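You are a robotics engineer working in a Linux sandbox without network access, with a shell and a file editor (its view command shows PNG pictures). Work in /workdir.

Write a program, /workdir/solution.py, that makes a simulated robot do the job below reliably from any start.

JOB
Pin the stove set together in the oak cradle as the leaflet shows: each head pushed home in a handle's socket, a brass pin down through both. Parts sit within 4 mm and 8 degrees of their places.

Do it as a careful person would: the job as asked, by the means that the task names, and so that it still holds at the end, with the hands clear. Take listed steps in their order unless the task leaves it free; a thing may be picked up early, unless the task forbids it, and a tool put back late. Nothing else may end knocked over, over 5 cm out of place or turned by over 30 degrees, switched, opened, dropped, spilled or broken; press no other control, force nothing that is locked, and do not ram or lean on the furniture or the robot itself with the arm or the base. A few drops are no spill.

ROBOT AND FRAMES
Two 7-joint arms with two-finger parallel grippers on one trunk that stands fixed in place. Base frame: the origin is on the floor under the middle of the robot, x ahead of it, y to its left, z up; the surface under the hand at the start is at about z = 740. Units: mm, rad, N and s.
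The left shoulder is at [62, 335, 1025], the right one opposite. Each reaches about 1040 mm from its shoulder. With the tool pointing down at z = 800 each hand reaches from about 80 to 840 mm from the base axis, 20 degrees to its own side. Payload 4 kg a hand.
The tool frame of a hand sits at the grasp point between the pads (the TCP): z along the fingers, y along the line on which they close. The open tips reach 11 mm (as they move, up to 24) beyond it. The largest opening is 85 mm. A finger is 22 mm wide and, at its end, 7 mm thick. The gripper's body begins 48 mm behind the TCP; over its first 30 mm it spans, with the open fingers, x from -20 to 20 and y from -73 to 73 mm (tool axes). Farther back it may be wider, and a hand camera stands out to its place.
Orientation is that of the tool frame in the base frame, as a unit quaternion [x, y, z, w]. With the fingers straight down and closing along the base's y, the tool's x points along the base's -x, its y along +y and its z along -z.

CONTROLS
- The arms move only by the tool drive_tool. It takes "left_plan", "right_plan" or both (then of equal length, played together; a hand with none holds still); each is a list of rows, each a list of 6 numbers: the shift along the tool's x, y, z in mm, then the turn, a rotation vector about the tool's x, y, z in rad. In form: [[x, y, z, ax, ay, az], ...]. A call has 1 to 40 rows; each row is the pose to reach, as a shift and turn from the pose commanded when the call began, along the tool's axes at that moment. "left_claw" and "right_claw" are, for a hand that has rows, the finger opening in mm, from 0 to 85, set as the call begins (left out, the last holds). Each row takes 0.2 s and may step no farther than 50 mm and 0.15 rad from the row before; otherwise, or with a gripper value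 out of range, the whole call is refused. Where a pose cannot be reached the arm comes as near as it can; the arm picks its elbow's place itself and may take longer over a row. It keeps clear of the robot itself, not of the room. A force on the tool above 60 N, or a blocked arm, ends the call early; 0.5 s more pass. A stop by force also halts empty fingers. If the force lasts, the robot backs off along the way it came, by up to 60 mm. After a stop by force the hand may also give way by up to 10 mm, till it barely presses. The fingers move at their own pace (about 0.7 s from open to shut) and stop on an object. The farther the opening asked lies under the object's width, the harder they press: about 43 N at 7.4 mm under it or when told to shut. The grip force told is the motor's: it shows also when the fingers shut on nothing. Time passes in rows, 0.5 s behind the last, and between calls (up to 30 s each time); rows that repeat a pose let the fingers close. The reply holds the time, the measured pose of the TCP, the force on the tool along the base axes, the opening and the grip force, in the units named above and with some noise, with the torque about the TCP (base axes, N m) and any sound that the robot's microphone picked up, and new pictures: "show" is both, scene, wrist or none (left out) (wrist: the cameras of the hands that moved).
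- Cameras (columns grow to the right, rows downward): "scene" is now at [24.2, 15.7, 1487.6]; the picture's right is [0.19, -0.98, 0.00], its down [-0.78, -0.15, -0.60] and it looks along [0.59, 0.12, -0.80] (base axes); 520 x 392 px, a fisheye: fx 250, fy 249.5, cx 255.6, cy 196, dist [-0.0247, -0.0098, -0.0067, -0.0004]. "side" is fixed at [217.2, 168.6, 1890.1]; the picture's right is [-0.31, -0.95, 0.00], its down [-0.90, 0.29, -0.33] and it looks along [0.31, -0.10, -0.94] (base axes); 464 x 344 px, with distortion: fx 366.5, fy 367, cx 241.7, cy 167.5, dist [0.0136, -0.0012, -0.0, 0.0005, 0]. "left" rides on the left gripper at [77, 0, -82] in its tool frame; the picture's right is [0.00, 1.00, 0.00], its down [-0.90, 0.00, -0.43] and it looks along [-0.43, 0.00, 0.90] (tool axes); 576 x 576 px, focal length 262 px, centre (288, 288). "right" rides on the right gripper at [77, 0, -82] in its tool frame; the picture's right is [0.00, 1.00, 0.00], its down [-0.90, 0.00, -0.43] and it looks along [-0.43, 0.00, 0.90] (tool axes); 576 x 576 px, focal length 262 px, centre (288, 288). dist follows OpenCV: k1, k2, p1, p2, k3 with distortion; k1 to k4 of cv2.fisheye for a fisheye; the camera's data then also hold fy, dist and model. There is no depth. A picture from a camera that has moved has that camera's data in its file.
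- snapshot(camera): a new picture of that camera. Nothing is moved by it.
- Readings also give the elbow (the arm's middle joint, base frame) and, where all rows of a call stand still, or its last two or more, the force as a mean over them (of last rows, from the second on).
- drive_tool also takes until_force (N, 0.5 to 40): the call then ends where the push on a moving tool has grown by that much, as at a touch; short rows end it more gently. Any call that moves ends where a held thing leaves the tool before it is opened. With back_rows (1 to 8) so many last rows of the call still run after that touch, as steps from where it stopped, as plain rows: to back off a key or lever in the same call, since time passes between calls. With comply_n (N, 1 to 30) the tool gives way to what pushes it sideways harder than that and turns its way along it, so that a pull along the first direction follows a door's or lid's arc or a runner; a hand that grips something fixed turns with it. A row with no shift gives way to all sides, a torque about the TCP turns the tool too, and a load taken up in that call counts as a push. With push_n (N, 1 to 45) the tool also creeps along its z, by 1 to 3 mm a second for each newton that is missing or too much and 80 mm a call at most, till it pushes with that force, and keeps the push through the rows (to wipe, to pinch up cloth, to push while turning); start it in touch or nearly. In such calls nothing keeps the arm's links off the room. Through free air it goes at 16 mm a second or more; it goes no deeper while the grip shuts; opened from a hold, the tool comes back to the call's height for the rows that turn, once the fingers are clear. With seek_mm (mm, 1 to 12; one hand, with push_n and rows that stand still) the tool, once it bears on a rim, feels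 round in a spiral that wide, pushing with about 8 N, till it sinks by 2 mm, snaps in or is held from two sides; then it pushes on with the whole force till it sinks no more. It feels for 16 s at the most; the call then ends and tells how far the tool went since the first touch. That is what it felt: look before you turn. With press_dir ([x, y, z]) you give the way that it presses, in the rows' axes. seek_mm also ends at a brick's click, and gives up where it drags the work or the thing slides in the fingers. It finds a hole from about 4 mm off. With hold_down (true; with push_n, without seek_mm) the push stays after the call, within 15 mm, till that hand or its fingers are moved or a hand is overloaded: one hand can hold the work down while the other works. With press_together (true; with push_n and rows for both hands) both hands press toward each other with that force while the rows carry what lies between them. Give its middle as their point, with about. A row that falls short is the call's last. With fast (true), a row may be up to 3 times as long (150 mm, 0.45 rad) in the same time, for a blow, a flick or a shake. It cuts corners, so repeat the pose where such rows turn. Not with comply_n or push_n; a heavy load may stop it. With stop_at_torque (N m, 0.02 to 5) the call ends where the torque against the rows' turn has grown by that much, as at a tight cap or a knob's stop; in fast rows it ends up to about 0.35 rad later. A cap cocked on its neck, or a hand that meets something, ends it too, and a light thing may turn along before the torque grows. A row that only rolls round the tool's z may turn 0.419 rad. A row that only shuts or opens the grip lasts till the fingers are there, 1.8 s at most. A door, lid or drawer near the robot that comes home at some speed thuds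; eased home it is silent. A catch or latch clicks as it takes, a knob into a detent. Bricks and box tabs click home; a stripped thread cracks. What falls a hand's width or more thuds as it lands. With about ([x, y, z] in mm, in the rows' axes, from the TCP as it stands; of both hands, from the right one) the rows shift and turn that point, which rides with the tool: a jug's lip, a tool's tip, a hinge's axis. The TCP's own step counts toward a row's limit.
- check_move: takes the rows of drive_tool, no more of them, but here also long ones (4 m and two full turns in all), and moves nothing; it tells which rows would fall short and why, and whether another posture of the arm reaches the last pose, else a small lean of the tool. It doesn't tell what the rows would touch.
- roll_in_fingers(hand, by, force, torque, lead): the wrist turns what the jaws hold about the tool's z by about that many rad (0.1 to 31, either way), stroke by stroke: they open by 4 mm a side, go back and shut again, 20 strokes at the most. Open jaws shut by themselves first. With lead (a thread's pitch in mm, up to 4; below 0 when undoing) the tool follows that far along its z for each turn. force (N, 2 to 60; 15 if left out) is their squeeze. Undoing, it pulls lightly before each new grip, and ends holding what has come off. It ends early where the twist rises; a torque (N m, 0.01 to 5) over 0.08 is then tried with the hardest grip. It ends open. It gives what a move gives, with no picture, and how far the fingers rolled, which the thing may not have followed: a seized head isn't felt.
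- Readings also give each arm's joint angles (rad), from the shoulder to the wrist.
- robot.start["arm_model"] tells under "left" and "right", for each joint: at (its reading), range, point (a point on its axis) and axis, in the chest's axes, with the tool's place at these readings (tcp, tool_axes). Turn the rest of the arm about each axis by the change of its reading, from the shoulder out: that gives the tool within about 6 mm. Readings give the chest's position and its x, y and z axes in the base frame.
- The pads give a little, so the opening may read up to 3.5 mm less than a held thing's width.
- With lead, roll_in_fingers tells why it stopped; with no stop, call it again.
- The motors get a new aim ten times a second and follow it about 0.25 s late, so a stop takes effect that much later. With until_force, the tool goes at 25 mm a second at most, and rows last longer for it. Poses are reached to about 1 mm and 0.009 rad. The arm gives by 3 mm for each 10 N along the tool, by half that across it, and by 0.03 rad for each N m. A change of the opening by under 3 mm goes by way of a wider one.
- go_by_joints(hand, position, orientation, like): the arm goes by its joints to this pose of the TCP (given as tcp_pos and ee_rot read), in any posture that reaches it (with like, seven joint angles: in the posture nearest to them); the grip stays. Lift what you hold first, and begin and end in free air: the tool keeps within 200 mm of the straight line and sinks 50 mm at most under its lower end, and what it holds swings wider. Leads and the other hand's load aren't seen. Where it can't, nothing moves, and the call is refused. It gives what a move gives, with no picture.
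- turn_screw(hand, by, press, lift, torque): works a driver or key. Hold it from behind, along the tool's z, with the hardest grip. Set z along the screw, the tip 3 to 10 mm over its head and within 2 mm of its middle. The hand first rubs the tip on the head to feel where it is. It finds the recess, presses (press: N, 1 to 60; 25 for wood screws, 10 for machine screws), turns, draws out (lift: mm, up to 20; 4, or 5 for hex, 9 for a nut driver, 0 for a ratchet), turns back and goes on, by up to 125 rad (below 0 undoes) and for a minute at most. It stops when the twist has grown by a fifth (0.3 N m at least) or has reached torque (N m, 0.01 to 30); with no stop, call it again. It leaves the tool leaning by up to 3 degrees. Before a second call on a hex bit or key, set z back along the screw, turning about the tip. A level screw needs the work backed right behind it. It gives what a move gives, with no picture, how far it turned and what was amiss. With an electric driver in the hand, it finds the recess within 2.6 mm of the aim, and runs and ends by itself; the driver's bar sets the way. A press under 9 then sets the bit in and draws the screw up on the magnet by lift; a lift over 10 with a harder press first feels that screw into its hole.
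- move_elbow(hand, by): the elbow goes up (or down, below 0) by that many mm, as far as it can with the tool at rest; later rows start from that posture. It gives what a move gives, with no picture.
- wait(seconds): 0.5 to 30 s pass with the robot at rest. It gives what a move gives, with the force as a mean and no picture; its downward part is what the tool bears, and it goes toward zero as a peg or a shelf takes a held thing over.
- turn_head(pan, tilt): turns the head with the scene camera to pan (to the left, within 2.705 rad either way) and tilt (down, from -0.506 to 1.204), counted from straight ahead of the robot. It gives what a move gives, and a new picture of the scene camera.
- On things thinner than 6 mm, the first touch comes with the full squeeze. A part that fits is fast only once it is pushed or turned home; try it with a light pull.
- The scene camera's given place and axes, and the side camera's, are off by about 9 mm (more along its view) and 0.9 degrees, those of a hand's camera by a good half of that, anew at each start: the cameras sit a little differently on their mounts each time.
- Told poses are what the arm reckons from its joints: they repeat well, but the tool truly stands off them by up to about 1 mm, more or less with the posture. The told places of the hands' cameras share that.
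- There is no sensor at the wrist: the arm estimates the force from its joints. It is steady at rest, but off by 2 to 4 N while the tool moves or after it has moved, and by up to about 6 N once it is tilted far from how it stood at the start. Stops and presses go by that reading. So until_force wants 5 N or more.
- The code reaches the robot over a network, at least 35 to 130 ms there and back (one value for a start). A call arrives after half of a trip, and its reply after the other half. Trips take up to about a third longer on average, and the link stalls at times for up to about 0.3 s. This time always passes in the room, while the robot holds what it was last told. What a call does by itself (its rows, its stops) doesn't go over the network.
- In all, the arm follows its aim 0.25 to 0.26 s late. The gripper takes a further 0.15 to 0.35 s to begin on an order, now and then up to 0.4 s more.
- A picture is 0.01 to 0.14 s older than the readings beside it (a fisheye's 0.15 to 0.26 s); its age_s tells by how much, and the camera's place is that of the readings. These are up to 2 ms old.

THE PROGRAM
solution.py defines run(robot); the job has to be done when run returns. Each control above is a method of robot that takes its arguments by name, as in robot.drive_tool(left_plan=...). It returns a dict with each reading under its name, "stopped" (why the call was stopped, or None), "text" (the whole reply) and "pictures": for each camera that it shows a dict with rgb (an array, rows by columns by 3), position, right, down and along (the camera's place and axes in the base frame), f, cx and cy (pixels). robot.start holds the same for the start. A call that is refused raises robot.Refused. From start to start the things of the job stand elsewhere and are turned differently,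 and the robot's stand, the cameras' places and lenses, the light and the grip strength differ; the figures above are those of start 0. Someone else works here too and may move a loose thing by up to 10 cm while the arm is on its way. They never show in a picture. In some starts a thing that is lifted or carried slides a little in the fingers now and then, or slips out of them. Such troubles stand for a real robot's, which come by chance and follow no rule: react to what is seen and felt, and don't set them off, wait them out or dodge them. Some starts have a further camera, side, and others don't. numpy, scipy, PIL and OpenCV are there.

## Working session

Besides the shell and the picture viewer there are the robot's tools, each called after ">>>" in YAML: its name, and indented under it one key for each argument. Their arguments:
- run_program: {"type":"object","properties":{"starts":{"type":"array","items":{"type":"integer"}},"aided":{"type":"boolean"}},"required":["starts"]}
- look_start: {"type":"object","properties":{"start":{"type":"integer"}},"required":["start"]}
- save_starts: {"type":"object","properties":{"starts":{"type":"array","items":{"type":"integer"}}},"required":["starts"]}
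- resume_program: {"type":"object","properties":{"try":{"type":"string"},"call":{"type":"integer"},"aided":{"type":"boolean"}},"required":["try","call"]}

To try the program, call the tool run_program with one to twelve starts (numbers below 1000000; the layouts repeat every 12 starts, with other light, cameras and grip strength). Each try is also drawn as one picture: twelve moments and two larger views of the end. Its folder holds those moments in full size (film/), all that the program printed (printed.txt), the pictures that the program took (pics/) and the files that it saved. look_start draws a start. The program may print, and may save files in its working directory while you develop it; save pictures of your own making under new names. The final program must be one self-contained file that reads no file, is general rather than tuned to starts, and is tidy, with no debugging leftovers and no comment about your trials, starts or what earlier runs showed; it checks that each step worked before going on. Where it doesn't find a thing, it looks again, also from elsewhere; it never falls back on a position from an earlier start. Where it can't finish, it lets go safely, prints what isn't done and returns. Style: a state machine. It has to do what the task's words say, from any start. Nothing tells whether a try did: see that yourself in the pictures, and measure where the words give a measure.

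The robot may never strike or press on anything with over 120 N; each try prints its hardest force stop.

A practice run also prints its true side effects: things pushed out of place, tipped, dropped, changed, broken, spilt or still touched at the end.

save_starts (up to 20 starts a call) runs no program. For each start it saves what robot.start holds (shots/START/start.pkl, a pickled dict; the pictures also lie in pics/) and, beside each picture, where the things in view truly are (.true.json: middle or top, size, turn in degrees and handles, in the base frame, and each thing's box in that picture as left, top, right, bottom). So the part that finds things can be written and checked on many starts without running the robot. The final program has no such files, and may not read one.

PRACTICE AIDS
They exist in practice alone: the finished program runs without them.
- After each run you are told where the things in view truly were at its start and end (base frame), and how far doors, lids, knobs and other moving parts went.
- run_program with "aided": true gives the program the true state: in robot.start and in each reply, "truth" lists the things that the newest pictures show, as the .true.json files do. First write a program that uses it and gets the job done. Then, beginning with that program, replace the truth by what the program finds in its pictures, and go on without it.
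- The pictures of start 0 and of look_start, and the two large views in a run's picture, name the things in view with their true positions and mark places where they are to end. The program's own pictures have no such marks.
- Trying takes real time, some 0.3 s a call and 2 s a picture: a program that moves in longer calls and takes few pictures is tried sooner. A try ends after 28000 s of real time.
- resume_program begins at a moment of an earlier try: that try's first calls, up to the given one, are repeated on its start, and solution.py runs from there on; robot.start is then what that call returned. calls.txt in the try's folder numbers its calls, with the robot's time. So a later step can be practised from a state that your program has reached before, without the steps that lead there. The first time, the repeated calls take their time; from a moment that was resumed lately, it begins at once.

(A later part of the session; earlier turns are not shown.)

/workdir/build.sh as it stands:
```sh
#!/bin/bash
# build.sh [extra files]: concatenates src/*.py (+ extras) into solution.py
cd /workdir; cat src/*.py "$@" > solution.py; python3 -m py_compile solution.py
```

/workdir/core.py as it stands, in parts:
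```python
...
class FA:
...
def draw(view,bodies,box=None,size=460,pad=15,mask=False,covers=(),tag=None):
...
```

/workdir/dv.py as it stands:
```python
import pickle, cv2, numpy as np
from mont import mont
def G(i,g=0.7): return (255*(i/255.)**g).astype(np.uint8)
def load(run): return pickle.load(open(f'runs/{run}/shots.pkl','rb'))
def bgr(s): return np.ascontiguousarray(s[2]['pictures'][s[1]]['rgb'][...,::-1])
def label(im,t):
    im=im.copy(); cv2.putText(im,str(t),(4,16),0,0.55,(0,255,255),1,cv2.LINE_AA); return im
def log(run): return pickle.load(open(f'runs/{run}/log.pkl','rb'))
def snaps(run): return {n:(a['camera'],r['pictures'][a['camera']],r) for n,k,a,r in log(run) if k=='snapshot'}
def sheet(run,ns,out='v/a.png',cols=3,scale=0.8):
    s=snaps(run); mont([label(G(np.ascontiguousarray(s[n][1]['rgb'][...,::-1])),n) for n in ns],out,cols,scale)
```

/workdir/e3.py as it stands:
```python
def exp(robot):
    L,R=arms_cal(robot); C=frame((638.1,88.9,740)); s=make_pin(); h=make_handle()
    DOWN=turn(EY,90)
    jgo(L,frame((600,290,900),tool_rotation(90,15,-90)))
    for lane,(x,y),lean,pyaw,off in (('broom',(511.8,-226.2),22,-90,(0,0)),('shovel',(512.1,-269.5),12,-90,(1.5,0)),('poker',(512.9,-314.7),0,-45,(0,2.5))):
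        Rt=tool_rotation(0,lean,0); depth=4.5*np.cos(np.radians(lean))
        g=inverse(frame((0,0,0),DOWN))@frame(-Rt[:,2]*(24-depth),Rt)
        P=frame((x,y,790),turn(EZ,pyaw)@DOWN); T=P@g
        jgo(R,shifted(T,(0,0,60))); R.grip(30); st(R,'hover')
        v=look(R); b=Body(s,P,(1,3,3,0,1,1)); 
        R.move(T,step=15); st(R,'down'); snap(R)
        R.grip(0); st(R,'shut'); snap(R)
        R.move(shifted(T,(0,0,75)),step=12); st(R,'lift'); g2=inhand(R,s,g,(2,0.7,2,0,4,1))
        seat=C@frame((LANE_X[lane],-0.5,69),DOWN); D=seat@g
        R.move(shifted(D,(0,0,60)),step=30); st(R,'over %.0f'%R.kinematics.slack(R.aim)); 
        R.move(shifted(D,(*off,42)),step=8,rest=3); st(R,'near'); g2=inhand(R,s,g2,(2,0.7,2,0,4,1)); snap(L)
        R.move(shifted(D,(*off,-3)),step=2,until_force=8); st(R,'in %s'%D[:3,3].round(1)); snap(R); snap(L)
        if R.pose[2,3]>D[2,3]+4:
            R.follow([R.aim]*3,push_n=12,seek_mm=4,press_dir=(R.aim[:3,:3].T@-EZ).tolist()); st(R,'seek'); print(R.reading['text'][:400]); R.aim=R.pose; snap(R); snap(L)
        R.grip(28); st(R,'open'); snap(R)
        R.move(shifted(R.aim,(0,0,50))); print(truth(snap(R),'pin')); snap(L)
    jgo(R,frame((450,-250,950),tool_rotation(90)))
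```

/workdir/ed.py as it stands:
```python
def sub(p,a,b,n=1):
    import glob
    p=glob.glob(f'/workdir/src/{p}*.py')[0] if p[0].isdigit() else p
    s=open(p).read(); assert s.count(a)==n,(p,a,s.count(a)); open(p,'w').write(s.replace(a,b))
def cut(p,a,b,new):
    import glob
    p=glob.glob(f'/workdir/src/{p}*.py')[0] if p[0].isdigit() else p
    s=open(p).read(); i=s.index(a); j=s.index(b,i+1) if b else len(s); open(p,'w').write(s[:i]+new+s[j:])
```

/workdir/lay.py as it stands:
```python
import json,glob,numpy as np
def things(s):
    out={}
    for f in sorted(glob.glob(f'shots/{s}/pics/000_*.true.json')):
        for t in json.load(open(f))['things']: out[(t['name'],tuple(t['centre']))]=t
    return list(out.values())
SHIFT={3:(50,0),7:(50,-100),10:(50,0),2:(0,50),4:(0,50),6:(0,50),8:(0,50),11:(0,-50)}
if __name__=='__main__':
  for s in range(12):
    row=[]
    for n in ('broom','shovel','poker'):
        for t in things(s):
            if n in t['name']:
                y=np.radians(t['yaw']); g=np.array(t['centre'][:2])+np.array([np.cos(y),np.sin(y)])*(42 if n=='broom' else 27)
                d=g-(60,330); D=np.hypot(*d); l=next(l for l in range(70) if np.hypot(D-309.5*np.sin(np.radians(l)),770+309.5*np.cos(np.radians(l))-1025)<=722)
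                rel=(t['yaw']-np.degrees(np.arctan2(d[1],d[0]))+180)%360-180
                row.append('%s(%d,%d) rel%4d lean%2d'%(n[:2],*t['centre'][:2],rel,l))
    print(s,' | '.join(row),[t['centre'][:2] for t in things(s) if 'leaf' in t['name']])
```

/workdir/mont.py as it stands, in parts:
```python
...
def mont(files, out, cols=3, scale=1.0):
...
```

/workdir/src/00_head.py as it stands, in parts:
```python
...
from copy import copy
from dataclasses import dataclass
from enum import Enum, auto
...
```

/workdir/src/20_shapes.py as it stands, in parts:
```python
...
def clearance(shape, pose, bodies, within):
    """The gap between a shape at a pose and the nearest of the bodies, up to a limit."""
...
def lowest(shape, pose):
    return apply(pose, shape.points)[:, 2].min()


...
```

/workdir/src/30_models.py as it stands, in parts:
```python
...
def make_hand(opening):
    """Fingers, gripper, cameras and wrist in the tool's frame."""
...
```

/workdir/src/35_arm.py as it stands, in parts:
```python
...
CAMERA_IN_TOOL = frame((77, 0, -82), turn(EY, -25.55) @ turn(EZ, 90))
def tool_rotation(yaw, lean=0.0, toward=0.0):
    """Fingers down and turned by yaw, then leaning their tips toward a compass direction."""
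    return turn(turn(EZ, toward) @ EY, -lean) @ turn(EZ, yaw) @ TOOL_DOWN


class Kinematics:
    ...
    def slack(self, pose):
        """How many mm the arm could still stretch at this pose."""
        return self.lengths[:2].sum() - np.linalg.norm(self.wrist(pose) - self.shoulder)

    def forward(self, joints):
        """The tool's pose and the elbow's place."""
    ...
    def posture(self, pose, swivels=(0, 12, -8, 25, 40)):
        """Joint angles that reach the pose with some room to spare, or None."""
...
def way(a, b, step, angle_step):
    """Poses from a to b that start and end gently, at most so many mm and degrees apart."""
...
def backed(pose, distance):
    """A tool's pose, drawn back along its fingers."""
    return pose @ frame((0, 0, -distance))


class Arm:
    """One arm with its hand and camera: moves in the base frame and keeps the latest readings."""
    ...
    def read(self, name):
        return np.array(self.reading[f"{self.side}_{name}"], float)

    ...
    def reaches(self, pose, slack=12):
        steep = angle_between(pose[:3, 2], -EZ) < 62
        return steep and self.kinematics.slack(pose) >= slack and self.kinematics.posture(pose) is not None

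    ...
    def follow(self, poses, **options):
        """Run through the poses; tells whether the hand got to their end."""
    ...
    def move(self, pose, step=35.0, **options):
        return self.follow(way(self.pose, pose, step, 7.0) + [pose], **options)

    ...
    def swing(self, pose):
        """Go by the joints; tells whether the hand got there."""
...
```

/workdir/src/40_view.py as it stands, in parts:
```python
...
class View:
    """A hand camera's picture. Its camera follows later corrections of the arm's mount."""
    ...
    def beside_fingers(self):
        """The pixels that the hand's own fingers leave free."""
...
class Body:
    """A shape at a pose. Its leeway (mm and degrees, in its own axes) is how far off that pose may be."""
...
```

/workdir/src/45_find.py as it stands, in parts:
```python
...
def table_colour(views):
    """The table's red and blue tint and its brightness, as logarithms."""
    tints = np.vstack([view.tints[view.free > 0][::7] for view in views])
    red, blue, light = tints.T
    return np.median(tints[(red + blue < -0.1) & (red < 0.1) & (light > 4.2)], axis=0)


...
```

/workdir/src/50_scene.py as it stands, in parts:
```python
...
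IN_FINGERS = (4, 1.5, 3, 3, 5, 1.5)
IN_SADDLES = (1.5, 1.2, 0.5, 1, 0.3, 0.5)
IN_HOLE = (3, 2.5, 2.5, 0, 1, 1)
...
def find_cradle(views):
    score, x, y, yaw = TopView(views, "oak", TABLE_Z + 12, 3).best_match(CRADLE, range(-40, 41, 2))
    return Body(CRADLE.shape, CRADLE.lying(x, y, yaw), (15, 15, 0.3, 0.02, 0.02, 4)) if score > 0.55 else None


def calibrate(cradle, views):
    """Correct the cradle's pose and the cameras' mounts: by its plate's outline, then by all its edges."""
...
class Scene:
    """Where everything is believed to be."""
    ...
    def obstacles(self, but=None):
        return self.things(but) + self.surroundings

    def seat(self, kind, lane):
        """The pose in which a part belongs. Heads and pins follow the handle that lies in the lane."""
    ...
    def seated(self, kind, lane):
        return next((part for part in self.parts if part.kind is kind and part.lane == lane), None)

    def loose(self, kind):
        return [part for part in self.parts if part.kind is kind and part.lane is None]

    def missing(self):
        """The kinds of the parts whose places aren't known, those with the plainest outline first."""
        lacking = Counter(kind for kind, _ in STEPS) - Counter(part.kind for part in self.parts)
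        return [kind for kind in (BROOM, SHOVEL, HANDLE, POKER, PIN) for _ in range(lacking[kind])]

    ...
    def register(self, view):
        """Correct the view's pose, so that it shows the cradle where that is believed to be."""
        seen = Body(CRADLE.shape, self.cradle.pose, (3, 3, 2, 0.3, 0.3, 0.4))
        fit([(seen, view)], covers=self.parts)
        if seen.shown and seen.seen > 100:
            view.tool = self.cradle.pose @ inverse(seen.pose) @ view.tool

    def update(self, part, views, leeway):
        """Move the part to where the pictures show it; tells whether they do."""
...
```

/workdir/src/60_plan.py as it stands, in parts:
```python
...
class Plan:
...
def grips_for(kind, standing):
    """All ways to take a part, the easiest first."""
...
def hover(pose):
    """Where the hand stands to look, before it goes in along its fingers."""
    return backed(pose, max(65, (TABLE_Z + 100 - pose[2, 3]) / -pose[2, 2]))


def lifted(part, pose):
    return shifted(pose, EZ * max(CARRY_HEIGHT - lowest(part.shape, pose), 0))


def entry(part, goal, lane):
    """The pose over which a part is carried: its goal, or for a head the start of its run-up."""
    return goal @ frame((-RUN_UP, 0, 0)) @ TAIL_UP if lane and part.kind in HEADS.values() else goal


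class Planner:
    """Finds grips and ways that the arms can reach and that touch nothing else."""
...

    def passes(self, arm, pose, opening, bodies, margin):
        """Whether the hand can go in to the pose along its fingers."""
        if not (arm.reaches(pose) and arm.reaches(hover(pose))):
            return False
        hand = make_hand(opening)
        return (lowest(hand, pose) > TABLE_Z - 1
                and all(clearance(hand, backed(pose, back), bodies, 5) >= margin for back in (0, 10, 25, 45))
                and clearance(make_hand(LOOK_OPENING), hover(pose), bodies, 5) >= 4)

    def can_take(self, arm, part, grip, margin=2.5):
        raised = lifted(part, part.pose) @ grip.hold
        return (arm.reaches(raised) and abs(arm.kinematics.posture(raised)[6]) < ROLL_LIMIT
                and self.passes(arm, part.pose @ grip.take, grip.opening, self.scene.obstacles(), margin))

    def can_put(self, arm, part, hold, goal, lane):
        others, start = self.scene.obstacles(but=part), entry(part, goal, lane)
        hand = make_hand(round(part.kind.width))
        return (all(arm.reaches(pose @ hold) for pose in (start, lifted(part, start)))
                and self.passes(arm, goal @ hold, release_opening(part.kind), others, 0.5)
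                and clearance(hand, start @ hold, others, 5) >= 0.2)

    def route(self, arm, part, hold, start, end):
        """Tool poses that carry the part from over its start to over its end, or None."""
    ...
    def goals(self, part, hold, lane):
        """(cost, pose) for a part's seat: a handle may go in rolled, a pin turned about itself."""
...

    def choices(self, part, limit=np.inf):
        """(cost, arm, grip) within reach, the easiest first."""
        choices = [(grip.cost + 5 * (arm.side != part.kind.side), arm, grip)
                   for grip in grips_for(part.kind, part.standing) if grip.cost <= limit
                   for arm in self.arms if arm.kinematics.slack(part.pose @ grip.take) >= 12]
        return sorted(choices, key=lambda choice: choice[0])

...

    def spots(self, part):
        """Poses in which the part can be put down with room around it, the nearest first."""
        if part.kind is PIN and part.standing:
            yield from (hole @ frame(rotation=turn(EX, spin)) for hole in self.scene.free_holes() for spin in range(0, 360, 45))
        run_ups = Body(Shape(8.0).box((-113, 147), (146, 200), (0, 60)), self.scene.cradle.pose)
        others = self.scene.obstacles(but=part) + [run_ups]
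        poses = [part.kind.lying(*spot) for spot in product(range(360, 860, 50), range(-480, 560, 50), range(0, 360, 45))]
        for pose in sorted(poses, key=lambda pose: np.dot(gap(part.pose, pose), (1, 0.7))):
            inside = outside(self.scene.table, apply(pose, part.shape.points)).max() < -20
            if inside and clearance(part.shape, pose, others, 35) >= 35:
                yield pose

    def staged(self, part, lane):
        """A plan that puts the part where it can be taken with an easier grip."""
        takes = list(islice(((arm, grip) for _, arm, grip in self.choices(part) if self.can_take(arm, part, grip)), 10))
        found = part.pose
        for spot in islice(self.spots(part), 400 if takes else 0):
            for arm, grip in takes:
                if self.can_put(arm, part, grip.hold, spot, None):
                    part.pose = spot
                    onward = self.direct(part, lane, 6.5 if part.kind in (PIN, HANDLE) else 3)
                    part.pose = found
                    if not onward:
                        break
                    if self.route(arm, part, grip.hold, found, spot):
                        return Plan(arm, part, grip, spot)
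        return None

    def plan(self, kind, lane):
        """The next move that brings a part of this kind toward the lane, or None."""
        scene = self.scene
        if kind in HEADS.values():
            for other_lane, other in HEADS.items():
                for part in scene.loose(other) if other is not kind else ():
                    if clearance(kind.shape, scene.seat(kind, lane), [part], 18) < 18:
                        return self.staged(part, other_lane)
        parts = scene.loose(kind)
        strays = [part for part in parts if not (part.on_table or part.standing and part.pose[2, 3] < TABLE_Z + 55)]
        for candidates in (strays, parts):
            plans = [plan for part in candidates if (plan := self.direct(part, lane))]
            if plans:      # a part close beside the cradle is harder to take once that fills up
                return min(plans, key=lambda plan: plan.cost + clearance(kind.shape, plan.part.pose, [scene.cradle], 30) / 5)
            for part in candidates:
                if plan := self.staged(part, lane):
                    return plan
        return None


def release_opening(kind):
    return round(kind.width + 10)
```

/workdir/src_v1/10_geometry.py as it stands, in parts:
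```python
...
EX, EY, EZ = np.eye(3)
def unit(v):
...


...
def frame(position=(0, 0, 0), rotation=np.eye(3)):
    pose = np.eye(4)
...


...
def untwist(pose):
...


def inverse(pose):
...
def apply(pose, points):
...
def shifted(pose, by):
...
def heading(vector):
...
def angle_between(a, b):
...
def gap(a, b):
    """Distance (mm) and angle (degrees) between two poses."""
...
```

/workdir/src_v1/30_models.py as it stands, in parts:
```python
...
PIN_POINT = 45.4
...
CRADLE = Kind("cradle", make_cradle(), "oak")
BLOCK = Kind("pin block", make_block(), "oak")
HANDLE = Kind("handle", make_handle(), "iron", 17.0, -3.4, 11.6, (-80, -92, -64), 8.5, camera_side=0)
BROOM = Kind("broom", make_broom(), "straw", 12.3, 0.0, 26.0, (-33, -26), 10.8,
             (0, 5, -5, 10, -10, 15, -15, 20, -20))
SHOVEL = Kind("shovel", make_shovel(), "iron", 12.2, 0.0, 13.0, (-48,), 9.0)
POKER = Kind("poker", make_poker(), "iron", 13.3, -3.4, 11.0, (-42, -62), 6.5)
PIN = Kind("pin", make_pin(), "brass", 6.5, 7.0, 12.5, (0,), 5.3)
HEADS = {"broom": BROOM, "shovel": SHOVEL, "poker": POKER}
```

```bash
cd /workdir && python3 - <<'E'
from ed import *
cut('60','    def choices(self','    def spots(self','''    def choices(self, part):
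        """(cost, arm, grip) within reach, the easiest first."""
        choices = [(grip.cost + 5 * (arm.side != part.kind.side), arm, grip)
                   for grip in grips_for(part.kind, part.standing)
                   for arm in self.arms if arm.kinematics.slack(part.pose @ grip.take) >= 12]
        return sorted(choices, key=lambda choice: choice[0])

    def seatings(self, part, lane, choices, spread):
        """Plans whose seat is within reach and free, up to a spread of costs, the easiest first."""
        plans = []
        for cost, arm, grip in choices:
            if cost > min((plan.cost for plan in plans), default=12) + spread:
                break
            for extra, goal in self.goals(part, grip.hold, lane):
                if self.can_put(arm, part, grip.hold, goal, lane):
                    stretch = max(0, 30 - arm.kinematics.slack(goal @ grip.hold)) / 10
                    plans.append(Plan(arm, part, grip, goal, lane, cost + extra + stretch))
        return sorted(plans, key=lambda plan: plan.cost)

    def works(self, plan):
        arm, part, grip = plan.arm, plan.part, plan.grip
        return (self.can_take(arm, part, grip)
                and self.route(arm, part, grip.hold, part.pose, entry(part, plan.goal, plan.lane)) is not None)

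    def direct(self, part, lane):
        """The easiest plan that takes the part straight to its seat."""
        choices = (choice for choice in self.choices(part) if self.can_take(choice[1], part, choice[2]))
        plans = self.seatings(part, lane, choices, 2.5)
        if part.standing:
            plans.sort(key=lambda plan: plan.cost + gap(part.pose, plan.goal)[1] / 200)
        return next((plan for plan in plans if self.works(plan)), None)

''')
cut('60','    def staged(self','    def plan(self','''    def staged(self, part, lane):
        """A plan that puts the part where it can be taken with an easier grip."""
        takes = list(islice(((arm, grip) for _, arm, grip in self.choices(part) if self.can_take(arm, part, grip)), 8))
        arm = next(arm for arm in self.arms if arm.side == part.kind.side)
        onward = self.seatings(part, lane, ((grip.cost, arm, grip) for grip in grips_for(part.kind, False)), 1)[:6]
        found = part.pose
        for spot in islice(self.spots(part), 500 if takes and onward else 0):
            part.pose = spot
            useful = any(self.works(plan) for plan in onward)
            part.pose = found
            for arm, grip in takes if useful else ():
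                if self.can_put(arm, part, grip.hold, spot, None) and self.route(arm, part, grip.hold, found, spot):
                    return Plan(arm, part, grip, spot)
        return None

''')
E
OMP_NUM_THREADS=1 timeout 550 python3 t17.py
```

```text
0 9
    han broom r c3.1 x-81 p16 r0 sw0 o30 t19/17 s94/36 9.1s
    bro broom l c2.0 x-33 p0 r10 sw0 o44 t10/10 s27/70 0.8s
    pin broom r c2.2 x-4 p68 r-120 sw0 o30 t22/22 s380/31 2.8s
    pin shovel r c0.8 x-4 p82 r-120 sw0 o30 t8/8 s311/49 3.9s
    pin poker r c0.0 x-4 p90 r-120 sw0 o30 t0/0 s261/77 2.4s
1 9
    han broom r c3.1 x-80 p0 r0 sw0 o30 t3/12 s101/29 7.8s
    bro broom l*STAGE(760,520,89) c0.0 x-32 p-16 r-10 sw0 o44 t19/19 s36/43 2.8s
    bro broom l c1.0 x-33 p10 r0 sw0 o44 t10/10 s26/31 0.4s
    pin broom r c2.2 x-4 p68 r-120 sw0 o30 t22/22 s380/31 2.7s
    pin shovel r c0.8 x-4 p82 r-120 sw0 o30 t8/8 s311/49 3.7s
    pin poker r c0.0 x-4 p90 r-120 sw0 o30 t0/0 s261/77 2.2s
2 9
    han broom r c4.0 x-80 p10 r0 sw0 o30 t13/16 s44/32 7.2s
    bro broom l c2.0 x-33 p0 r10 sw0 o44 t10/10 s30/84 0.4s
    pin broom r c3.0 x-4 p61 r-60 sw0 o30 t29/29 s385/29 1.9s
    pin shovel r c1.5 x-4 p75 r-90 sw0 o30 t15/15 s343/47 3.1s
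    pin poker r c0.0 x-4 p90 r-90 sw0 o30 t0/0 s248/44 2.1s
3 9
    han broom r c8.0 x-80 p5 r0 sw5 o30 t10/21 s47/38 6.3s
    bro broom l c4.4 x-33 p24 r10 sw0 o44 t26/26 s20/48 0.4s
    pok shovel l*STAGE(610,370,-135) c0.0 x-42 p0 r0 sw0 o29 t3/3 s138/134 0.3s
    pin broom r c3.6 x-4 p54 r-60 sw0 o30 t36/36 s364/51 1.9s
    pin shovel r c1.5 x-4 p75 r-120 sw0 o30 t15/15 s298/42 2.5s
    pin poker r c0.0 x-4 p90 r-120 sw0 o30 t0/0 s214/38 2.0s
4 9
    han broom r c4.0 x-80 p10 r0 sw0 o30 t13/16 s95/32 8.4s
    bro broom l c1.6 x-33 p16 r0 sw0 o44 t16/16 s51/45 0.4s
    pin broom r c3.0 x-4 p61 r-60 sw0 o30 t29/29 s385/29 1.9s
    pin shovel r c1.5 x-4 p75 r-90 sw0 o30 t15/15 s343/47 3.1s
5 9
    han broom r c3.1 x-80 p0 r0 sw0 o30 t3/12 s73/29 6.6s
    bro broom l c1.0 x-33 p10 r0 sw0 o44 t10/10 s41/31 0.6s
    pin broom r c2.2 x-4 p68 r-120 sw0 o30 t22/22 s380/31 2.9s
    pin shovel r c0.8 x-4 p82 r-120 sw0 o30 t8/8 s311/49 4.0s
    pin poker r c0.0 x-4 p90 r-120 sw0 o30 t0/0 s261/77 2.4s
6 9
    han broom r c4.5 x-80 p5 r0 sw0 o30 t8/17 s31/37 8.1s
    bro broom l c2.4 x-33 p24 r0 sw0 o44 t24/24 s33/50 0.3s
    pin broom r c3.0 x-4 p61 r-60 sw0 o30 t29/29 s385/29 2.2s
    pin shovel r c1.5 x-4 p75 r-90 sw0 o30 t15/15 s343/47 3.6s
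    pin poker r c0.0 x-4 p90 r-90 sw0 o30 t0/0 s248/44 2.4s
7 9
    han broom r c6.0 x-64 p0 r0 sw0 o30 t3/16 s108/40 8.6s
    bro broom l*STAGE(810,470,45) c0.0 x-30 p44 r-5 sw0 o44 t44/44 s19/179 0.8s
    bro broom l c4.4 x-33 p24 r10 sw0 o44 t26/26 s64/30 1.8s
    pok shovel l*STAGE(710,270,-45) c0.0 x-42 p0 r0 sw0 o29 t3/3 s107/126 0.3s
    pin broom r c2.2 x-4 p68 r-120 sw0 o30 t22/22 s308/42 2.9s
    pin shovel r c0.8 x-4 p82 r-120 sw0 o30 t8/8 s259/62 4.7s
    pin poker r c0.0 x-4 p90 r-120 sw0 o30 t0/0 s224/93 2.6s
8 9
    han broom r c6.8 x-80 p0 r0 sw0 o21 t3/16 s53/22 5.5s
    bro broom l*STAGE(760,470,-90) c0.0 x-32 p-24 r5 sw0 o44 t24/24 s28/60 3.0s
    bro broom l c1.0 x-33 p0 r5 sw0 o44 t5/5 s40/57 0.6s
    pin broom r c3.0 x-4 p61 r-60 sw0 o30 t29/29 s385/29 2.3s
    pin shovel r c1.5 x-4 p75 r-90 sw0 o30 t15/15 s343/47 3.7s
    pin poker r c0.0 x-4 p90 r-90 sw0 o30 t0/0 s248/44 2.5s
9 9
    han broom r c3.1 x-80 p0 r0 sw0 o30 t3/12 s98/29 8.0s
    sho broom l*STAGE(760,370,0) c0.0 x-48 p0 r0 sw0 o31 t0/0 s91/80 0.3s
    bro broom l c6.6 x-33 p16 r20 sw0 o44 t25/25 s25/147 0.1s
    pin broom r c2.2 x-4 p68 r-120 sw0 o30 t22/22 s380/31 3.0s
    pin shovel r c0.8 x-4 p82 r-120 sw0 o30 t8/8 s311/49 4.2s
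    pin poker r c0.0 x-4 p90 r-120 sw0 o30 t0/0 s261/77 2.6s
10 9
    han broom r c6.0 x-92 p10 r0 sw0 o30 t13/19 s74/33 8.7s
    han shovel r c0.6 x-80 p5 r0 sw0 o30 t8/5 s44/29 2.8s
    bro broom l*STAGE(610,420,-45) c0.0 x-31 p38 r-10 sw0 o44 t39/39 s19/228 1.6s
    bro broom l c2.5 x-33 p5 r10 sw0 o44 t11/11 s257/31 2.5s
    pin broom r c3.6 x-4 p54 r-60 sw0 o30 t36/36 s364/51 2.2s
    pin shovel r c1.5 x-4 p75 r-120 sw0 o30 t15/15 s298/42 3.1s
    pin poker r c0.0 x-4 p90 r-120 sw0 o30 t0/0 s214/38 2.5s
11 9
    han broom r c6.5 x-80 p5 r0 sw5 o21 t10/8 s93/31 6.7s
    bro broom l*STAGE(760,370,-135) c0.0 x-33 p-10 r-5 sw0 o44 t11/11 s38/30 6.6s
    bro broom l c1.3 x-33 p0 r5 sw0 o44 t5/5 s25/27 0.6s
    pin broom r c1.9 x-4 p75 r-120 sw0 o30 t15/15 s340/26 5.0s
    pin shovel r c0.0 x-4 p90 r-120 sw0 o30 t0/0 s273/40 5.7s
    pin poker r c0.0 x-4 p90 r-120 sw0 o30 t0/0 s270/107 2.8s
```

```bash
cd /workdir && python3 - <<'E'
from ed import *
sub('50','''    def loose(self, kind):''','''    def offset(self, part, lane):
        """How far the part is from its seat: along its x (below 0: not yet there), across, and in degrees."""
        seat = self.seat(part.kind, lane)
        x, y, z = apply(inverse(seat), part.pose[:3, 3])
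        return x, np.hypot(y, z), angle_between(seat[:3, 0], part.pose[:3, 0]) if part.kind is PIN else gap(seat, part.pose)[1]

    def sits(self, part, lane):
        along, across, angle = self.offset(part, lane)
        return (-3 if part.kind is HANDLE else -1.8) < along < 3.5 and across < 3 and angle < 7

    def loose(self, kind):''')
sub('60','''    def staged(self''','''    def put_aside(self, arm, part, grip):
        """A plan that puts the held part down."""
        for spot in islice(self.spots(part), 200):
            if self.can_put(arm, part, grip.hold, spot, None) and self.route(arm, part, grip.hold, part.pose, spot):
                return Plan(arm, part, grip, spot)
        return None

    def staged(self''')
sub('60','''    def can_put(self, arm, part, hold, goal, lane):''','''    def can_put(self, arm, part, hold, goal, lane, margin=0.3):''')
sub('60','others, 0.5)\n','others, margin)\n')
sub('60','others, 5) >= 0.2)','others, 5) >= margin)')
sub('60','''    def passes(self''','''    def swing_is_free(self, arm, pose):
        """Whether the hand stays clear of everything when the arm goes to the pose by its joints."""
        hand = make_hand(85)
        for joints in np.linspace(arm.read("joint angles"), arm.kinematics.posture(pose), 16)[1:-1]:
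            passing = arm.kinematics.forward(joints)[0]
            if lowest(hand, passing) < CARRY_HEIGHT or clearance(hand, passing, self.scene.surroundings, 15) < 15:
                return False
        return True

    def passes(self''')
sub('60','''def lifted(part, pose):''','''def raised(arm, pose):
    """A pose at the height for travel, drawn toward the shoulder as far as the arm needs it."""
    pose = shifted(pose, EZ * max(TRAVEL_HEIGHT - pose[2, 3], 0))
    inward = unit((arm.kinematics.shoulder - pose[:3, 3]) * (1, 1, 0))
    return shifted(pose, inward * max(14 - arm.kinematics.slack(pose), 0) * 1.3)


def viewpoint(arm, target, distance, yaw, obstacles):
    """A pose from which the hand's camera has the target in its middle, or None."""
    toward = heading(target - arm.kinematics.shoulder)
    for lean in range(0, 50, 5):
        rotation = tool_rotation(yaw, lean, toward)
        pose = frame(target - rotation @ (distance * unit((-0.12, 0, 1)) + CAMERA_IN_TOOL[:3, 3]), rotation)
        if arm.reaches(pose, 20) and clearance(make_hand(85), pose, obstacles, 20) >= 20:
            return pose
    return None


def lifted(part, pose):''')
sub('60','''        raised = lifted(part, part.pose) @ grip.hold
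        return (arm.reaches(raised) and abs(arm.kinematics.posture(raised)[6]) < ROLL_LIMIT''','''        above = lifted(part, part.pose) @ grip.hold
        return (arm.reaches(above) and abs(arm.kinematics.posture(above)[6]) < ROLL_LIMIT''')
E
cat > src/70_job.py <<'E'
# ---------------------------------------------------------------- the job

class State(Enum):
    SURVEY = auto()      # find the cradle, calibrate the cameras on it, find the parts
    CHOOSE = auto()      # take up the leaflet's next step and plan it
    SEARCH = auto()      # look for parts whose places aren't known
    APPROACH = auto()    # go over the part and look whether it is still there
    DESCEND = auto()     # put the open fingers around it
    GRIP = auto()
    CARRY = auto()
    LINE_UP = auto()     # bring the held part exactly before its seat
    INSERT = auto()      # lay the handle in, push the head home, sink the pin
    PUT_ASIDE = auto()   # find a free spot for a part that can't go in as it is held
    SET_DOWN = auto()
    RELEASE = auto()
    CHECK = auto()       # see where the part has come to rest
    FINISH = auto()      # clear the hands and report
    END = auto()


# Arm, target and yaw of the pictures that cover the table.
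OVERVIEW = (("right", (620, -340), 90), ("right", (680, -280), 180), ("right", (630, -60), 90),
            ("left", (650, 180), 90), ("left", (660, 400), 90))
# After a blocked insertion, the part is moved by so many mm along the camera's line of sight.
SECOND_GUESSES = (0, 1.5, -1.5, 3, -3)


class Job:
    def __init__(self, robot):
        self.robot = robot
        self.arms = {side: Arm(robot, side) for side in ("left", "right")}
        self.scene = self.planner = self.plan = None
        self.hold = None             # the tool's pose in the frame of the part in the fingers
        self.drift = np.eye(4)       # takes the working arm's readings to the scene's frame
        self.last_seen = None        # where a lost part was
        self.tries = Counter()

    def run(self):
        state = State.SURVEY
        while state is not State.END:
            state = getattr(self, state.name.lower())()

    # -- the states

    def survey(self):
        if not self.may_try("survey", 3):
            return State.FINISH
        views = self.overview(self.tries["survey"] - 1)
        for arm in self.arms.values():
            arm.table_colour = table_colour([view for view in views if view.arm is arm])
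        cradle = find_cradle(views)
        if cradle is None:
            return State.SURVEY
        middle = apply(cradle.pose, (10, -30, 20))
        close = self.photograph([(side, middle, 260, yaw) for side in self.arms for yaw in (90, 180, 270)])
        calibrate(cradle, close + views)
        if cradle.support < 0.65:
            return State.SURVEY
        self.scene = Scene(cradle, views + close)
        self.planner = Planner(self.scene, list(self.arms.values()))
        self.scene.search(views)
        return State.CHOOSE

    def choose(self):
        scene = self.scene
        if scene.missing():
            return State.SEARCH
        step = next((step for step in STEPS if not scene.seated(*step)), None)
        if step is None:
            return State.FINISH
        kind, lane = step
        for part in scene.loose(kind):
            if scene.sits(part, lane):
                part.lane = lane
                print(f"{kind.name} sits in the {lane} lane")
                return State.CHOOSE
        if not self.may_try(step, 10):
            return State.FINISH
        self.plan = self.planner.plan(kind, lane)
        return State.APPROACH if self.plan else self.forget(scene.loose(kind))

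    def search(self):
        attempt = self.tries["search"]
        if not self.may_try("search", 6):
            return State.FINISH
        if self.last_seen is not None and attempt % 2 == 0:
            spot = self.last_seen[:2]
            side = "left" if spot[1] > self.scene.cradle.pose[1, 3] + 50 else "right"
            views = self.photograph([(side, np.r_[spot, TABLE_Z], 280 + 20 * attempt, yaw + 10 * attempt)
                                     for yaw in (80, 170, 260)])
            self.scene.search(views, (spot - 320, spot + 320))
        else:
            self.scene.search(self.overview(attempt // 2))
        if not self.scene.missing():
            self.tries["search"], self.last_seen = 0, None
        return State.CHOOSE

    def approach(self):
        arm, part, grip = self.plan.arm, self.plan.part, self.plan.grip
        if not self.travel(arm, hover(part.pose @ grip.take)):
            return State.CHOOSE
        self.open(arm, LOOK_OPENING)
        if not self.scene.update(part, [self.look(arm)], self.leeway(part)):
            return self.forget([part])
        return State.DESCEND if self.planner.can_take(arm, part, grip, 1.0) else State.CHOOSE

    def descend(self):
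        arm, part, grip = self.plan.arm, self.plan.part, self.plan.grip
        arm.grip(grip.opening)
        self.steer(backed(part.pose @ grip.take, 40))
        for _ in range(3):
            self.steer(part.pose @ grip.take, step=5, until_force=8)
            if gap(self.drift @ arm.pose, part.pose @ grip.take)[0] > 4:
                self.withdraw(arm)
                return self.forget([other for other in self.scene.parts if other.lane is None])
            if not self.scene.update(part, [self.look(arm)], self.leeway(part, 0.5)):
                self.withdraw(arm)
                return self.forget([part])
            if gap(self.drift @ arm.pose, part.pose @ grip.take)[0] < 2:
                break
        return State.GRIP

    def grip(self):
        arm, part, lane = self.plan.arm, self.plan.part, self.plan.lane
        arm.grip(0)
        self.hold = self.plan.grip.hold
        self.tries["insert"] = 0
        if not self.holding():
            return self.lose()
        if lane and part.kind in HEADS.values():
            along, across, _ = self.scene.offset(part, lane)
            if along > -RUN_UP + 4 and across < 4:      # its plug is in the socket already
                return State.INSERT
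        return State.CARRY

    def carry(self):
        plan, part = self.plan, self.plan.part
        self.steer(lifted(part, self.held()) @ self.hold, step=15)
        if not self.holding():
            return self.lose()
        route = self.planner.route(plan.arm, part, self.hold, self.held(), entry(part, plan.goal, plan.lane))
        self.drift = np.eye(4)
        arrived = route is not None and plan.arm.follow(route + route[-1:])
        if not self.holding():
            return self.lose()
        if not arrived:
            return State.PUT_ASIDE
        return State.LINE_UP if plan.lane else State.SET_DOWN

    def line_up(self):
        plan, part = self.plan, self.plan.part
        for _ in range(5):
            if not self.sight():
                return State.PUT_ASIDE if self.holding() else self.lose()
            slid, turned = gap(self.hold, plan.grip.hold)
            if max(slid, turned) > 4 and not self.planner.can_put(plan.arm, part, self.hold, plan.goal, plan.lane, -1):
                return State.PUT_ASIDE
            ready = self.ready_pose()
            distance, angle = gap(self.held(), ready)
            if distance < 0.7 and angle < 0.8:
                break
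            if distance > 15:
                self.steer(shifted(ready, 10 * EZ) @ self.hold, step=15)
            else:
                self.steer(ready @ self.hold, step=4, until_force=10)
            if not self.holding():
                return self.lose()
        return State.INSERT

    def insert(self):
        plan, kind = self.plan, self.plan.part.kind
        ready, direction = self.ready_pose(), self.insertion()
        travel = (plan.goal - ready)[:3, 3] @ direction
        forces, enough = {HANDLE: ((7,), 8), PIN: ((8, 16), 3)}.get(kind, ((14, 26), 1))
        for force in forces:
            self.steer(shifted(ready, (travel + 6) * direction) @ self.hold, step=3, until_force=force)
            if not self.holding():
                return self.lose()
            short = (plan.goal - self.held())[:3, 3] @ direction
            if short < enough:
                return State.RELEASE
            if short > travel - 12:      # it stands on the rim
                break
        self.steer(ready @ self.hold, step=8)
        if not self.holding():
            return self.lose()
        return State.LINE_UP if self.may_try("insert", len(SECOND_GUESSES) - 1) else State.PUT_ASIDE

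    def put_aside(self):
        self.plan.part.pose = self.held()
        grip = replace(self.plan.grip, hold=self.hold)
        plan = self.may_try("put aside", 12) and self.planner.put_aside(self.plan.arm, self.plan.part, grip)
        if not plan:
            self.steer(shifted(self.held(), -100 * EZ) @ self.hold, step=4, until_force=7)
            return State.RELEASE
        self.plan = plan
        return State.CARRY

    def set_down(self):
        self.sight()
        self.steer(shifted(self.plan.goal, 30 * EZ) @ self.hold, step=15)
        self.steer(shifted(self.plan.goal, -8 * EZ) @ self.hold, step=4, until_force=7)
        return State.RELEASE if self.holding() else self.lose()

    def release(self):
        arm, part = self.plan.arm, self.plan.part
        part.pose, self.hold = self.held(), None
        arm.grip(release_opening(part.kind))
        self.withdraw(arm)
        return State.CHECK

    def check(self):
        scene, part, lane = self.scene, self.plan.part, self.plan.lane
        if lane and gap(part.pose, self.plan.goal)[0] < 9:
            part.pose = scene.seat(part.kind, lane)
        view = self.look(self.plan.arm)
        if lane and part.kind is not HANDLE:
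            self.see_handle(view)
        return State.CHOOSE if scene.update(part, [view], self.leeway(part)) else self.forget([part])

    def finish(self):
        for arm in self.arms.values():
            self.fly(arm, arm.home)
        undone = [f"{kind.name} in the {lane} lane" for kind, lane in STEPS
                  if not (self.scene and self.scene.seated(kind, lane))]
        print("Not done: " + ", ".join(undone) if undone else "The stove set is pinned together.")
        return State.END

    # -- keeping count and losing track

    def may_try(self, what, limit):
        self.tries[what] += 1
        return self.tries[what] <= limit

    def forget(self, parts):
        self.last_seen = parts[0].pose[:3, 3] if len(parts) == 1 else None
        self.scene.parts = [part for part in self.scene.parts if part not in parts]
        return State.SEARCH

    def lose(self):
        """The part isn't in the fingers."""
        arm, part = self.plan.arm, self.plan.part
        print(f"the {part.kind.name} isn't in the fingers")
        part.pose, self.hold = self.held(), None
        arm.grip(release_opening(part.kind))
        self.withdraw(arm)
        return self.forget([part])

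    # -- moving the empty hands

    def travel(self, arm, pose):
        """Bring a hand to the pose, with the other one out of the way."""
        for other in self.arms.values():
            if other is not arm:
                self.fly(other, other.home)
        return self.fly(arm, pose)

    def fly(self, arm, pose):
        distance, angle = gap(arm.pose, pose)
        if distance > 30 or angle > 15:
            if arm.pose[2, 3] < TRAVEL_HEIGHT - 5:
                arm.move(raised(arm, arm.pose))
            above = raised(arm, pose)
            free = self.planner is None or self.planner.swing_is_free(arm, above)
            if not (free and arm.swing(above) or arm.swing(arm.home) and arm.swing(above)):
                return False
        return max(gap(arm.pose, pose)) < 3 or arm.move(pose)

    def open(self, arm, opening):
        if abs(arm.opening - opening) > 5:
            arm.grip(opening)

    def withdraw(self, arm):
        arm.move(hover(arm.pose), step=15)
        self.open(arm, LOOK_OPENING)

    # -- looking

    def look(self, arm):
        view = arm.look()
        if self.scene:
            told = view.tool
            self.scene.register(view)
            self.drift = view.tool @ inverse(told)
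        return view

    def photograph(self, shots):
        """Pictures for a list of (side, target, distance, yaw)."""
        views = []
        for side, target, distance, yaw in shots:
            arm = self.arms[side]
            pose = viewpoint(arm, target, distance, yaw, self.scene.obstacles() if self.scene else ())
            if pose is not None and self.travel(arm, pose):
                self.open(arm, 85)
                views.append(self.look(arm))
        return views

    def overview(self, attempt):
        """Pictures of the whole table; each further attempt takes them from elsewhere."""
        return self.photograph([(side, np.array([x - 50 * attempt, y + 15 * attempt, TABLE_Z]), 420, yaw + 35 * attempt)
                                for side, (x, y), yaw in OVERVIEW])

    @staticmethod
    def leeway(part, share=1.0):
        leeway = IN_HOLE if part.standing else ON_TABLE if part.on_table else ON_CRADLE
        return tuple(share * value for value in leeway)

    def see_handle(self, view):
        """Place the lane's handle exactly, and with it the goal of its head or pin."""
        scene, plan = self.scene, self.plan
        handle, before = scene.seated(HANDLE, plan.lane), scene.seat(plan.part.kind, plan.lane)
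        handle.pose = scene.seat(HANDLE, plan.lane)
        there = scene.update(handle, [view], IN_SADDLES)
        plan.goal = scene.seat(plan.part.kind, plan.lane) @ inverse(before) @ plan.goal
        return there

    def sight(self):
        """See the held part and its seat in one picture; tells whether both are there."""
        scene, arm, part = self.scene, self.plan.arm, self.plan.part
        part.pose = self.held()
        view = self.look(arm)
        part.pose = self.held()
        if not (scene.update(part, [view], IN_FINGERS) or scene.update(part, [view], SLID_IN_FINGERS)):
            return False
        self.hold = inverse(part.pose) @ self.drift @ arm.pose
        if self.plan.lane and part.kind is not HANDLE and not self.see_handle(view) and part.kind is not PIN:
            self.forget([scene.seated(HANDLE, self.plan.lane)])
            return False
        return True

    # -- moving a held part

    def holding(self):
        return abs(self.plan.arm.opening - self.plan.part.kind.width) < 6

    def held(self):
        """The pose of the part in the fingers."""
        return self.drift @ self.plan.arm.pose @ inverse(self.hold)

    def steer(self, pose, **options):
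        """Move the working hand to a pose in the scene's frame."""
        return self.plan.arm.move(inverse(self.drift) @ pose, **options)

    def insertion(self):
        """The direction in which the part goes into its seat."""
        return -EZ if self.plan.part.kind is HANDLE else self.plan.goal[:3, 0]

    def ready_pose(self):
        """The part's pose just before it meets its seat."""
        plan, kind, direction = self.plan, self.plan.part.kind, self.insertion()
        pose = entry(plan.part, plan.goal, plan.lane)
        pose = shifted(pose, EZ * {HANDLE: 20.0, PIN: PIN_POINT - 4}.get(kind, 0.3))
        sight_line = pose[:3, 3] - (pose @ self.hold @ plan.arm.mount)[:3, 3]
        across = unit(sight_line - direction * (sight_line @ direction))
        return shifted(pose, across * SECOND_GUESSES[self.tries["insert"]])


def run(robot):
    Job(robot).run()
E
python3 - <<'E'
from ed import *
sub('00','import dataclass','import dataclass, replace')
sub('50','IN_SADDLES =','SLID_IN_FINGERS = (10, 1.5, 6, 6, 14, 1.5)\nON_CRADLE = (4, 3, 3, 6, 2, 2)\nIN_SADDLES =')
E
cat > dev_tail.py <<'E'


# ---- development logging
import pickle as _pk, time as _time, traceback as _tb
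class Logged:
    def __init__(s,r):
        s._r=r; s.start=r.start; s.log=[]; s.n=0; s.hook=None
    def __getattr__(s,k):
        f=getattr(s._r,k)
        if k=='Refused' or not callable(f): return f
        def call(**a):
            if s.hook: s.hook(k,a)
            s.n+=1
            try: r=f(**a)
            except s._r.Refused as e: print('   REFUSED',s.n,k,str(e)[:200]); raise
            s.log.append((s.n,k,a,r))
            if r.get('stopped') and 'until_force' not in a or 'left the tool' in str(r.get('stopped')): print('   STOP',s.n,k,r['stopped'][:160])
            tail=[l for l in r.get('text','').split('\n') if 'sound' in l.lower() or 'heard' in l.lower()]
            if tail: print('   SOUND',s.n,tail[0][:120])
            return r
        return call
FITS=[]; RB=None
def _show(T):
    e=Rotation.from_matrix(T[:3,:3]).as_euler('ZYX',degrees=True); return '%s%s'%(T[:3,3].round(1).tolist(),e.round(1).tolist())
def _six(T): x=untwist(T); return str(np.r_[x[:3],np.degrees(x[3:])].round(1).tolist()).replace(' ','')
_vi=View.__init__
def _vinit(s,*a): _vi(s,*a); s.n=RB.n
View.__init__=_vinit
_KN={k.shape:k.name for k in (CRADLE,BLOCK,HANDLE,BROOM,SHOVEL,POKER,PIN)}
_loc=locate
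def locate(body,views,leeway,*a,**k):
    b=_loc(body,views,leeway,*a,**k)
    FITS.append((_KN[b.shape],b.pose,body.pose,float(b.support),b.seen,[(v.n,v.tool,v.arm.mount) for v in views]))
    print('     fit#%d %s v%d %.2f/%d %s'%(len(FITS)-1,_KN[b.shape][:3],views[0].n,b.support,b.seen,_six(inverse(body.pose)@b.pose))+(' x%d'%len(views) if len(views)>1 else ''))
    return b
def _wrap(name):
    f=getattr(Job,name)
    def g(s):
        t=_time.process_time(); n=RB.n; out=f(s); p=s.plan; extra=''
        if name=='survey' and s.scene: extra='%s %.2f %s parts %d'%(_show(s.scene.cradle.pose),s.scene.cradle.support,[_six(inverse(CAMERA_IN_TOOL)@a.mount) for a in s.arms.values()],len(s.scene.parts))
        if name in('choose','put_aside') and out in(State.APPROACH,State.CARRY):
            z=p.grip.hold[:3,2]; extra='%s %s->%s c%.1f p%.0f r%.0f sw%.0f o%d at %s'%(p.arm.side[0],p.part.kind.name,p.lane or _show(p.goal),p.cost,np.degrees(np.arcsin(z[0])),np.degrees(np.arctan2(z[1],-z[2])),gap(p.grip.take,p.grip.hold)[1],p.grip.opening,_show(p.part.pose))
        if name=='grip': extra='w%.1f'%p.arm.opening
        if name in('line_up',) and s.hold is not None: extra='hold %s drift %s'%(_six(p.grip.hold@inverse(s.hold)),_six(inverse(p.goal)@s.drift@p.goal))
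        if name in('insert','set_down') and s.hold is not None: extra='%s F%s'%(_six(inverse(p.goal)@s.held()),p.arm.force.round().tolist())
        if name=='check' and p.lane and p.part in s.scene.parts: extra=str(np.round(s.scene.offset(p.part,p.lane),1).tolist())
        if name=='search': extra='missing %s'%[k.name for k in s.scene.missing()]
        if extra or out.value not in (State[name.upper()].value+1,State.CHOOSE.value): print('#%d-%d %s>%s %s cpu%.0f'%(n+1,RB.n,name,out.name,extra,_time.process_time()-t))
        return out
    setattr(Job,name,g)
for _s in State:
    if _s is not State.END: _wrap(_s.name.lower())
def run(robot):
    global RB
    RB=Logged(robot); job=Job(RB)
    if 'SABOTAGE' in globals(): RB.hook=lambda k,a: SABOTAGE(job,RB,k,a)
    try: job.run()
    except Exception: print(_tb.format_exc()[-1500:])
    finally:
        print('calls',RB.n,'time',[r['time_s'] for *_,r in RB.log if 'time_s' in r][-1:]); _pk.dump(RB.log,open('log.pkl','wb')); _pk.dump(FITS,open('fits.pkl','wb'))
E
./build.sh dev_tail.py && echo ok
```

```text
ok
```

>>> run_program:
  starts: [0]

```text
start 0: the program ran to its end; ended at 120 s after 42 calls; force stops 0; side effects: set handle is still touched; picture: runs/010_start0/film.png
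truly, at the start (base frame, mm): socket handle middle [696.0, -196.0, 751.0], turned 2.0 degrees; poker head middle [433.0, 380.0, 749.0], turned -72.0 degrees; brass pin middle [512.0, -226.0, 770.0], turned -90.0 degrees; socket handle middle [677.0, -272.0, 751.0], turned -6.0 degrees; shovel head middle [629.0, 377.0, 752.0], turned -86.0 degrees; brass pin middle [512.0, -269.0, 771.0], turned -90.0 degrees; socket handle middle [604.0, -382.0, 751.0], turned -5.0 degrees; stove broom head middle [802.0, 537.0, 752.0], turned -87.0 degrees; brass pin middle [513.0, -314.0, 771.0], turned -90.0 degrees
truly, at the end (base frame, mm): socket handle middle [696.0, -196.0, 751.0], turned 2.0 degrees; poker head middle [433.0, 380.0, 749.0], turned -72.0 degrees; brass pin middle [512.0, -226.0, 770.0], turned -90.0 degrees; socket handle middle [677.0, -272.0, 751.0], turned -6.0 degrees; shovel head middle [629.0, 377.0, 752.0], turned -86.0 degrees; brass pin middle [512.0, -269.0, 771.0], turned -90.0 degrees; socket handle middle [742.0, -6.0, 787.0], turned -90.0 degrees; stove broom head middle [802.0, 537.0, 752.0], turned -87.0 degrees; brass pin middle [513.0, -314.0, 771.0], turned -90.0 degrees; stove set leaflet middle [929.0, 60.0, 873.0], turned -90.0 degrees
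     fit#0 pin v3 0.95/434 [1.9,1.3,-0.2,1.2,-0.3,-2.2] x5
     fit#1 bro v3 0.88/638 [-1.7,1.8,0.1,0.5,-0.1,1.1] x5
     fit#2 sho v3 0.86/1104 [-4.4,-2.1,-0.1,0.7,-0.0,-1.9] x5
     fit#3 han v3 0.97/447 [-0.2,-1.8,-0.3,-0.4,0.1,-1.2] x5
     fit#4 han v3 0.95/602 [-1.4,-3.3,0.6,-0.4,0.1,-1.9] x5
     fit#5 han v3 0.94/773 [-3.0,2.5,0.5,-0.3,0.2,2.0] x5
     fit#6 pok v3 0.90/655 [-1.2,-1.7,-0.1,0.7,-0.0,0.4] x5
     fit#7 pin v3 0.97/87 [-0.0,-0.3,0.0,-0.0,0.0,0.0] x5
     fit#8 pin v3 0.95/87 [0.2,0.6,1.4,-0.0,0.0,-0.0] x5
     fit#9 pin v3 0.95/132 [-0.1,0.8,0.1,-0.0,-0.0,-0.0] x5
#1-25 survey>CHOOSE [638.2, 88.7, 739.7][0.0, -0.0, -0.0] 0.92 ['[-3.7,0.6,1.5,0.2,-0.1,0.3]', '[2.9,-1.3,1.8,0.3,0.2,-0.1]'] parts 9 cpu6
#26-25 choose>APPROACH r handle->broom c3.1 p16 r0 sw0 o30 at [509.5, -374.5, 756.7][174.8, -3.3, -0.3] cpu11
     fit#10 han v29 0.87/214 [-0.0,-0.4,0.6,0.7,0.6,0.0]
     fit#11 han v33 0.85/181 [0.4,0.3,0.7,-0.4,-0.1,0.0]
#34-34 grip>CARRY w12.2 cpu0
     fit#12 han v37 0.79/102 [0.7,0.3,-3.0,0.1,-0.7,0.2]
     fit#13 han v39 0.79/104 [-0.0,-0.4,0.0,-0.2,-0.0,-0.2]
     fit#14 han v41 0.78/102 [-0.0,0.4,-0.3,-0.5,0.0,0.1]
#37-41 line_up>INSERT hold [0.6,0.3,-3.2,-0.5,-0.7,0.1] drift [0.1,-0.3,-0.8,0.1,0.1,-0.0] cpu1
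Traceback (most recent call last):
  File "solution.py", line 1649, in run
    try: job.run()
         ~~~~~~~^^
  File "solution.py", line 1274, in run
    state = getattr(self, state.name.lower())()
  File "solution.py", line 1637, in g
    if name in('insert','set_down') and s.hold is not None: extra='%s F%s'%(_six(inverse(p.goal)@s.held()),p.arm.force.round().tolist())
                                                                                                           ^^^^^^^^^^^
AttributeError: 'Arm' object has no attribute 'force'

calls 42 time [120.3]
```

```bash
cd /workdir && wc -l src/*.py | tail -12; sed -i "s/p.arm.force.round()/p.arm.read('ft_force').round()/" dev_tail.py && ./build.sh dev_tail.py
cat > ov.py <<'E'
"""ov.py RUN fit numbers...: overlays of logged fits"""
from core import *
import sys
run=sys.argv[1]; F=pickle.load(open(f'runs/{run}/fits.pkl','rb')); V=views(run,{'left':FA('left'),'right':FA('right')})
K={k.name:k for k in (CRADLE,BLOCK,HANDLE,BROOM,SHOVEL,POKER,PIN)}; ims=[]
full='full' in sys.argv
for a in sys.argv[2:]:
    if a=='full': continue
    if a[0]=='v': v=V[int(a[1:])]; ims.append(draw(v,[],box=(0,0,576,576),tag=a)); continue
    name,pose,start,sup,seen,vs=F[int(a)]
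    for n,tool,mount in vs[:3]:
        v=V[n]; v.tool=tool; v.arm.mount=mount; v.free=v.beside_fingers()
        ims.append(draw(v,[Body(K[name].shape,pose)],tag='%s v%d %.2f'%(a,n,sup),box=(0,0,576,576) if full else None,pad=25))
mont(ims,'v/a.png',3)
E
python3 ov.py 010_start0 11 12 14
```

```text
   17 src/00_head.py
   59 src/10_geometry.py
  146 src/20_shapes.py
  167 src/30_models.py
  158 src/35_arm.py
  177 src/40_view.py
   90 src/45_find.py
  165 src/50_scene.py
  254 src/60_plan.py
  359 src/70_job.py
 1592 total
```

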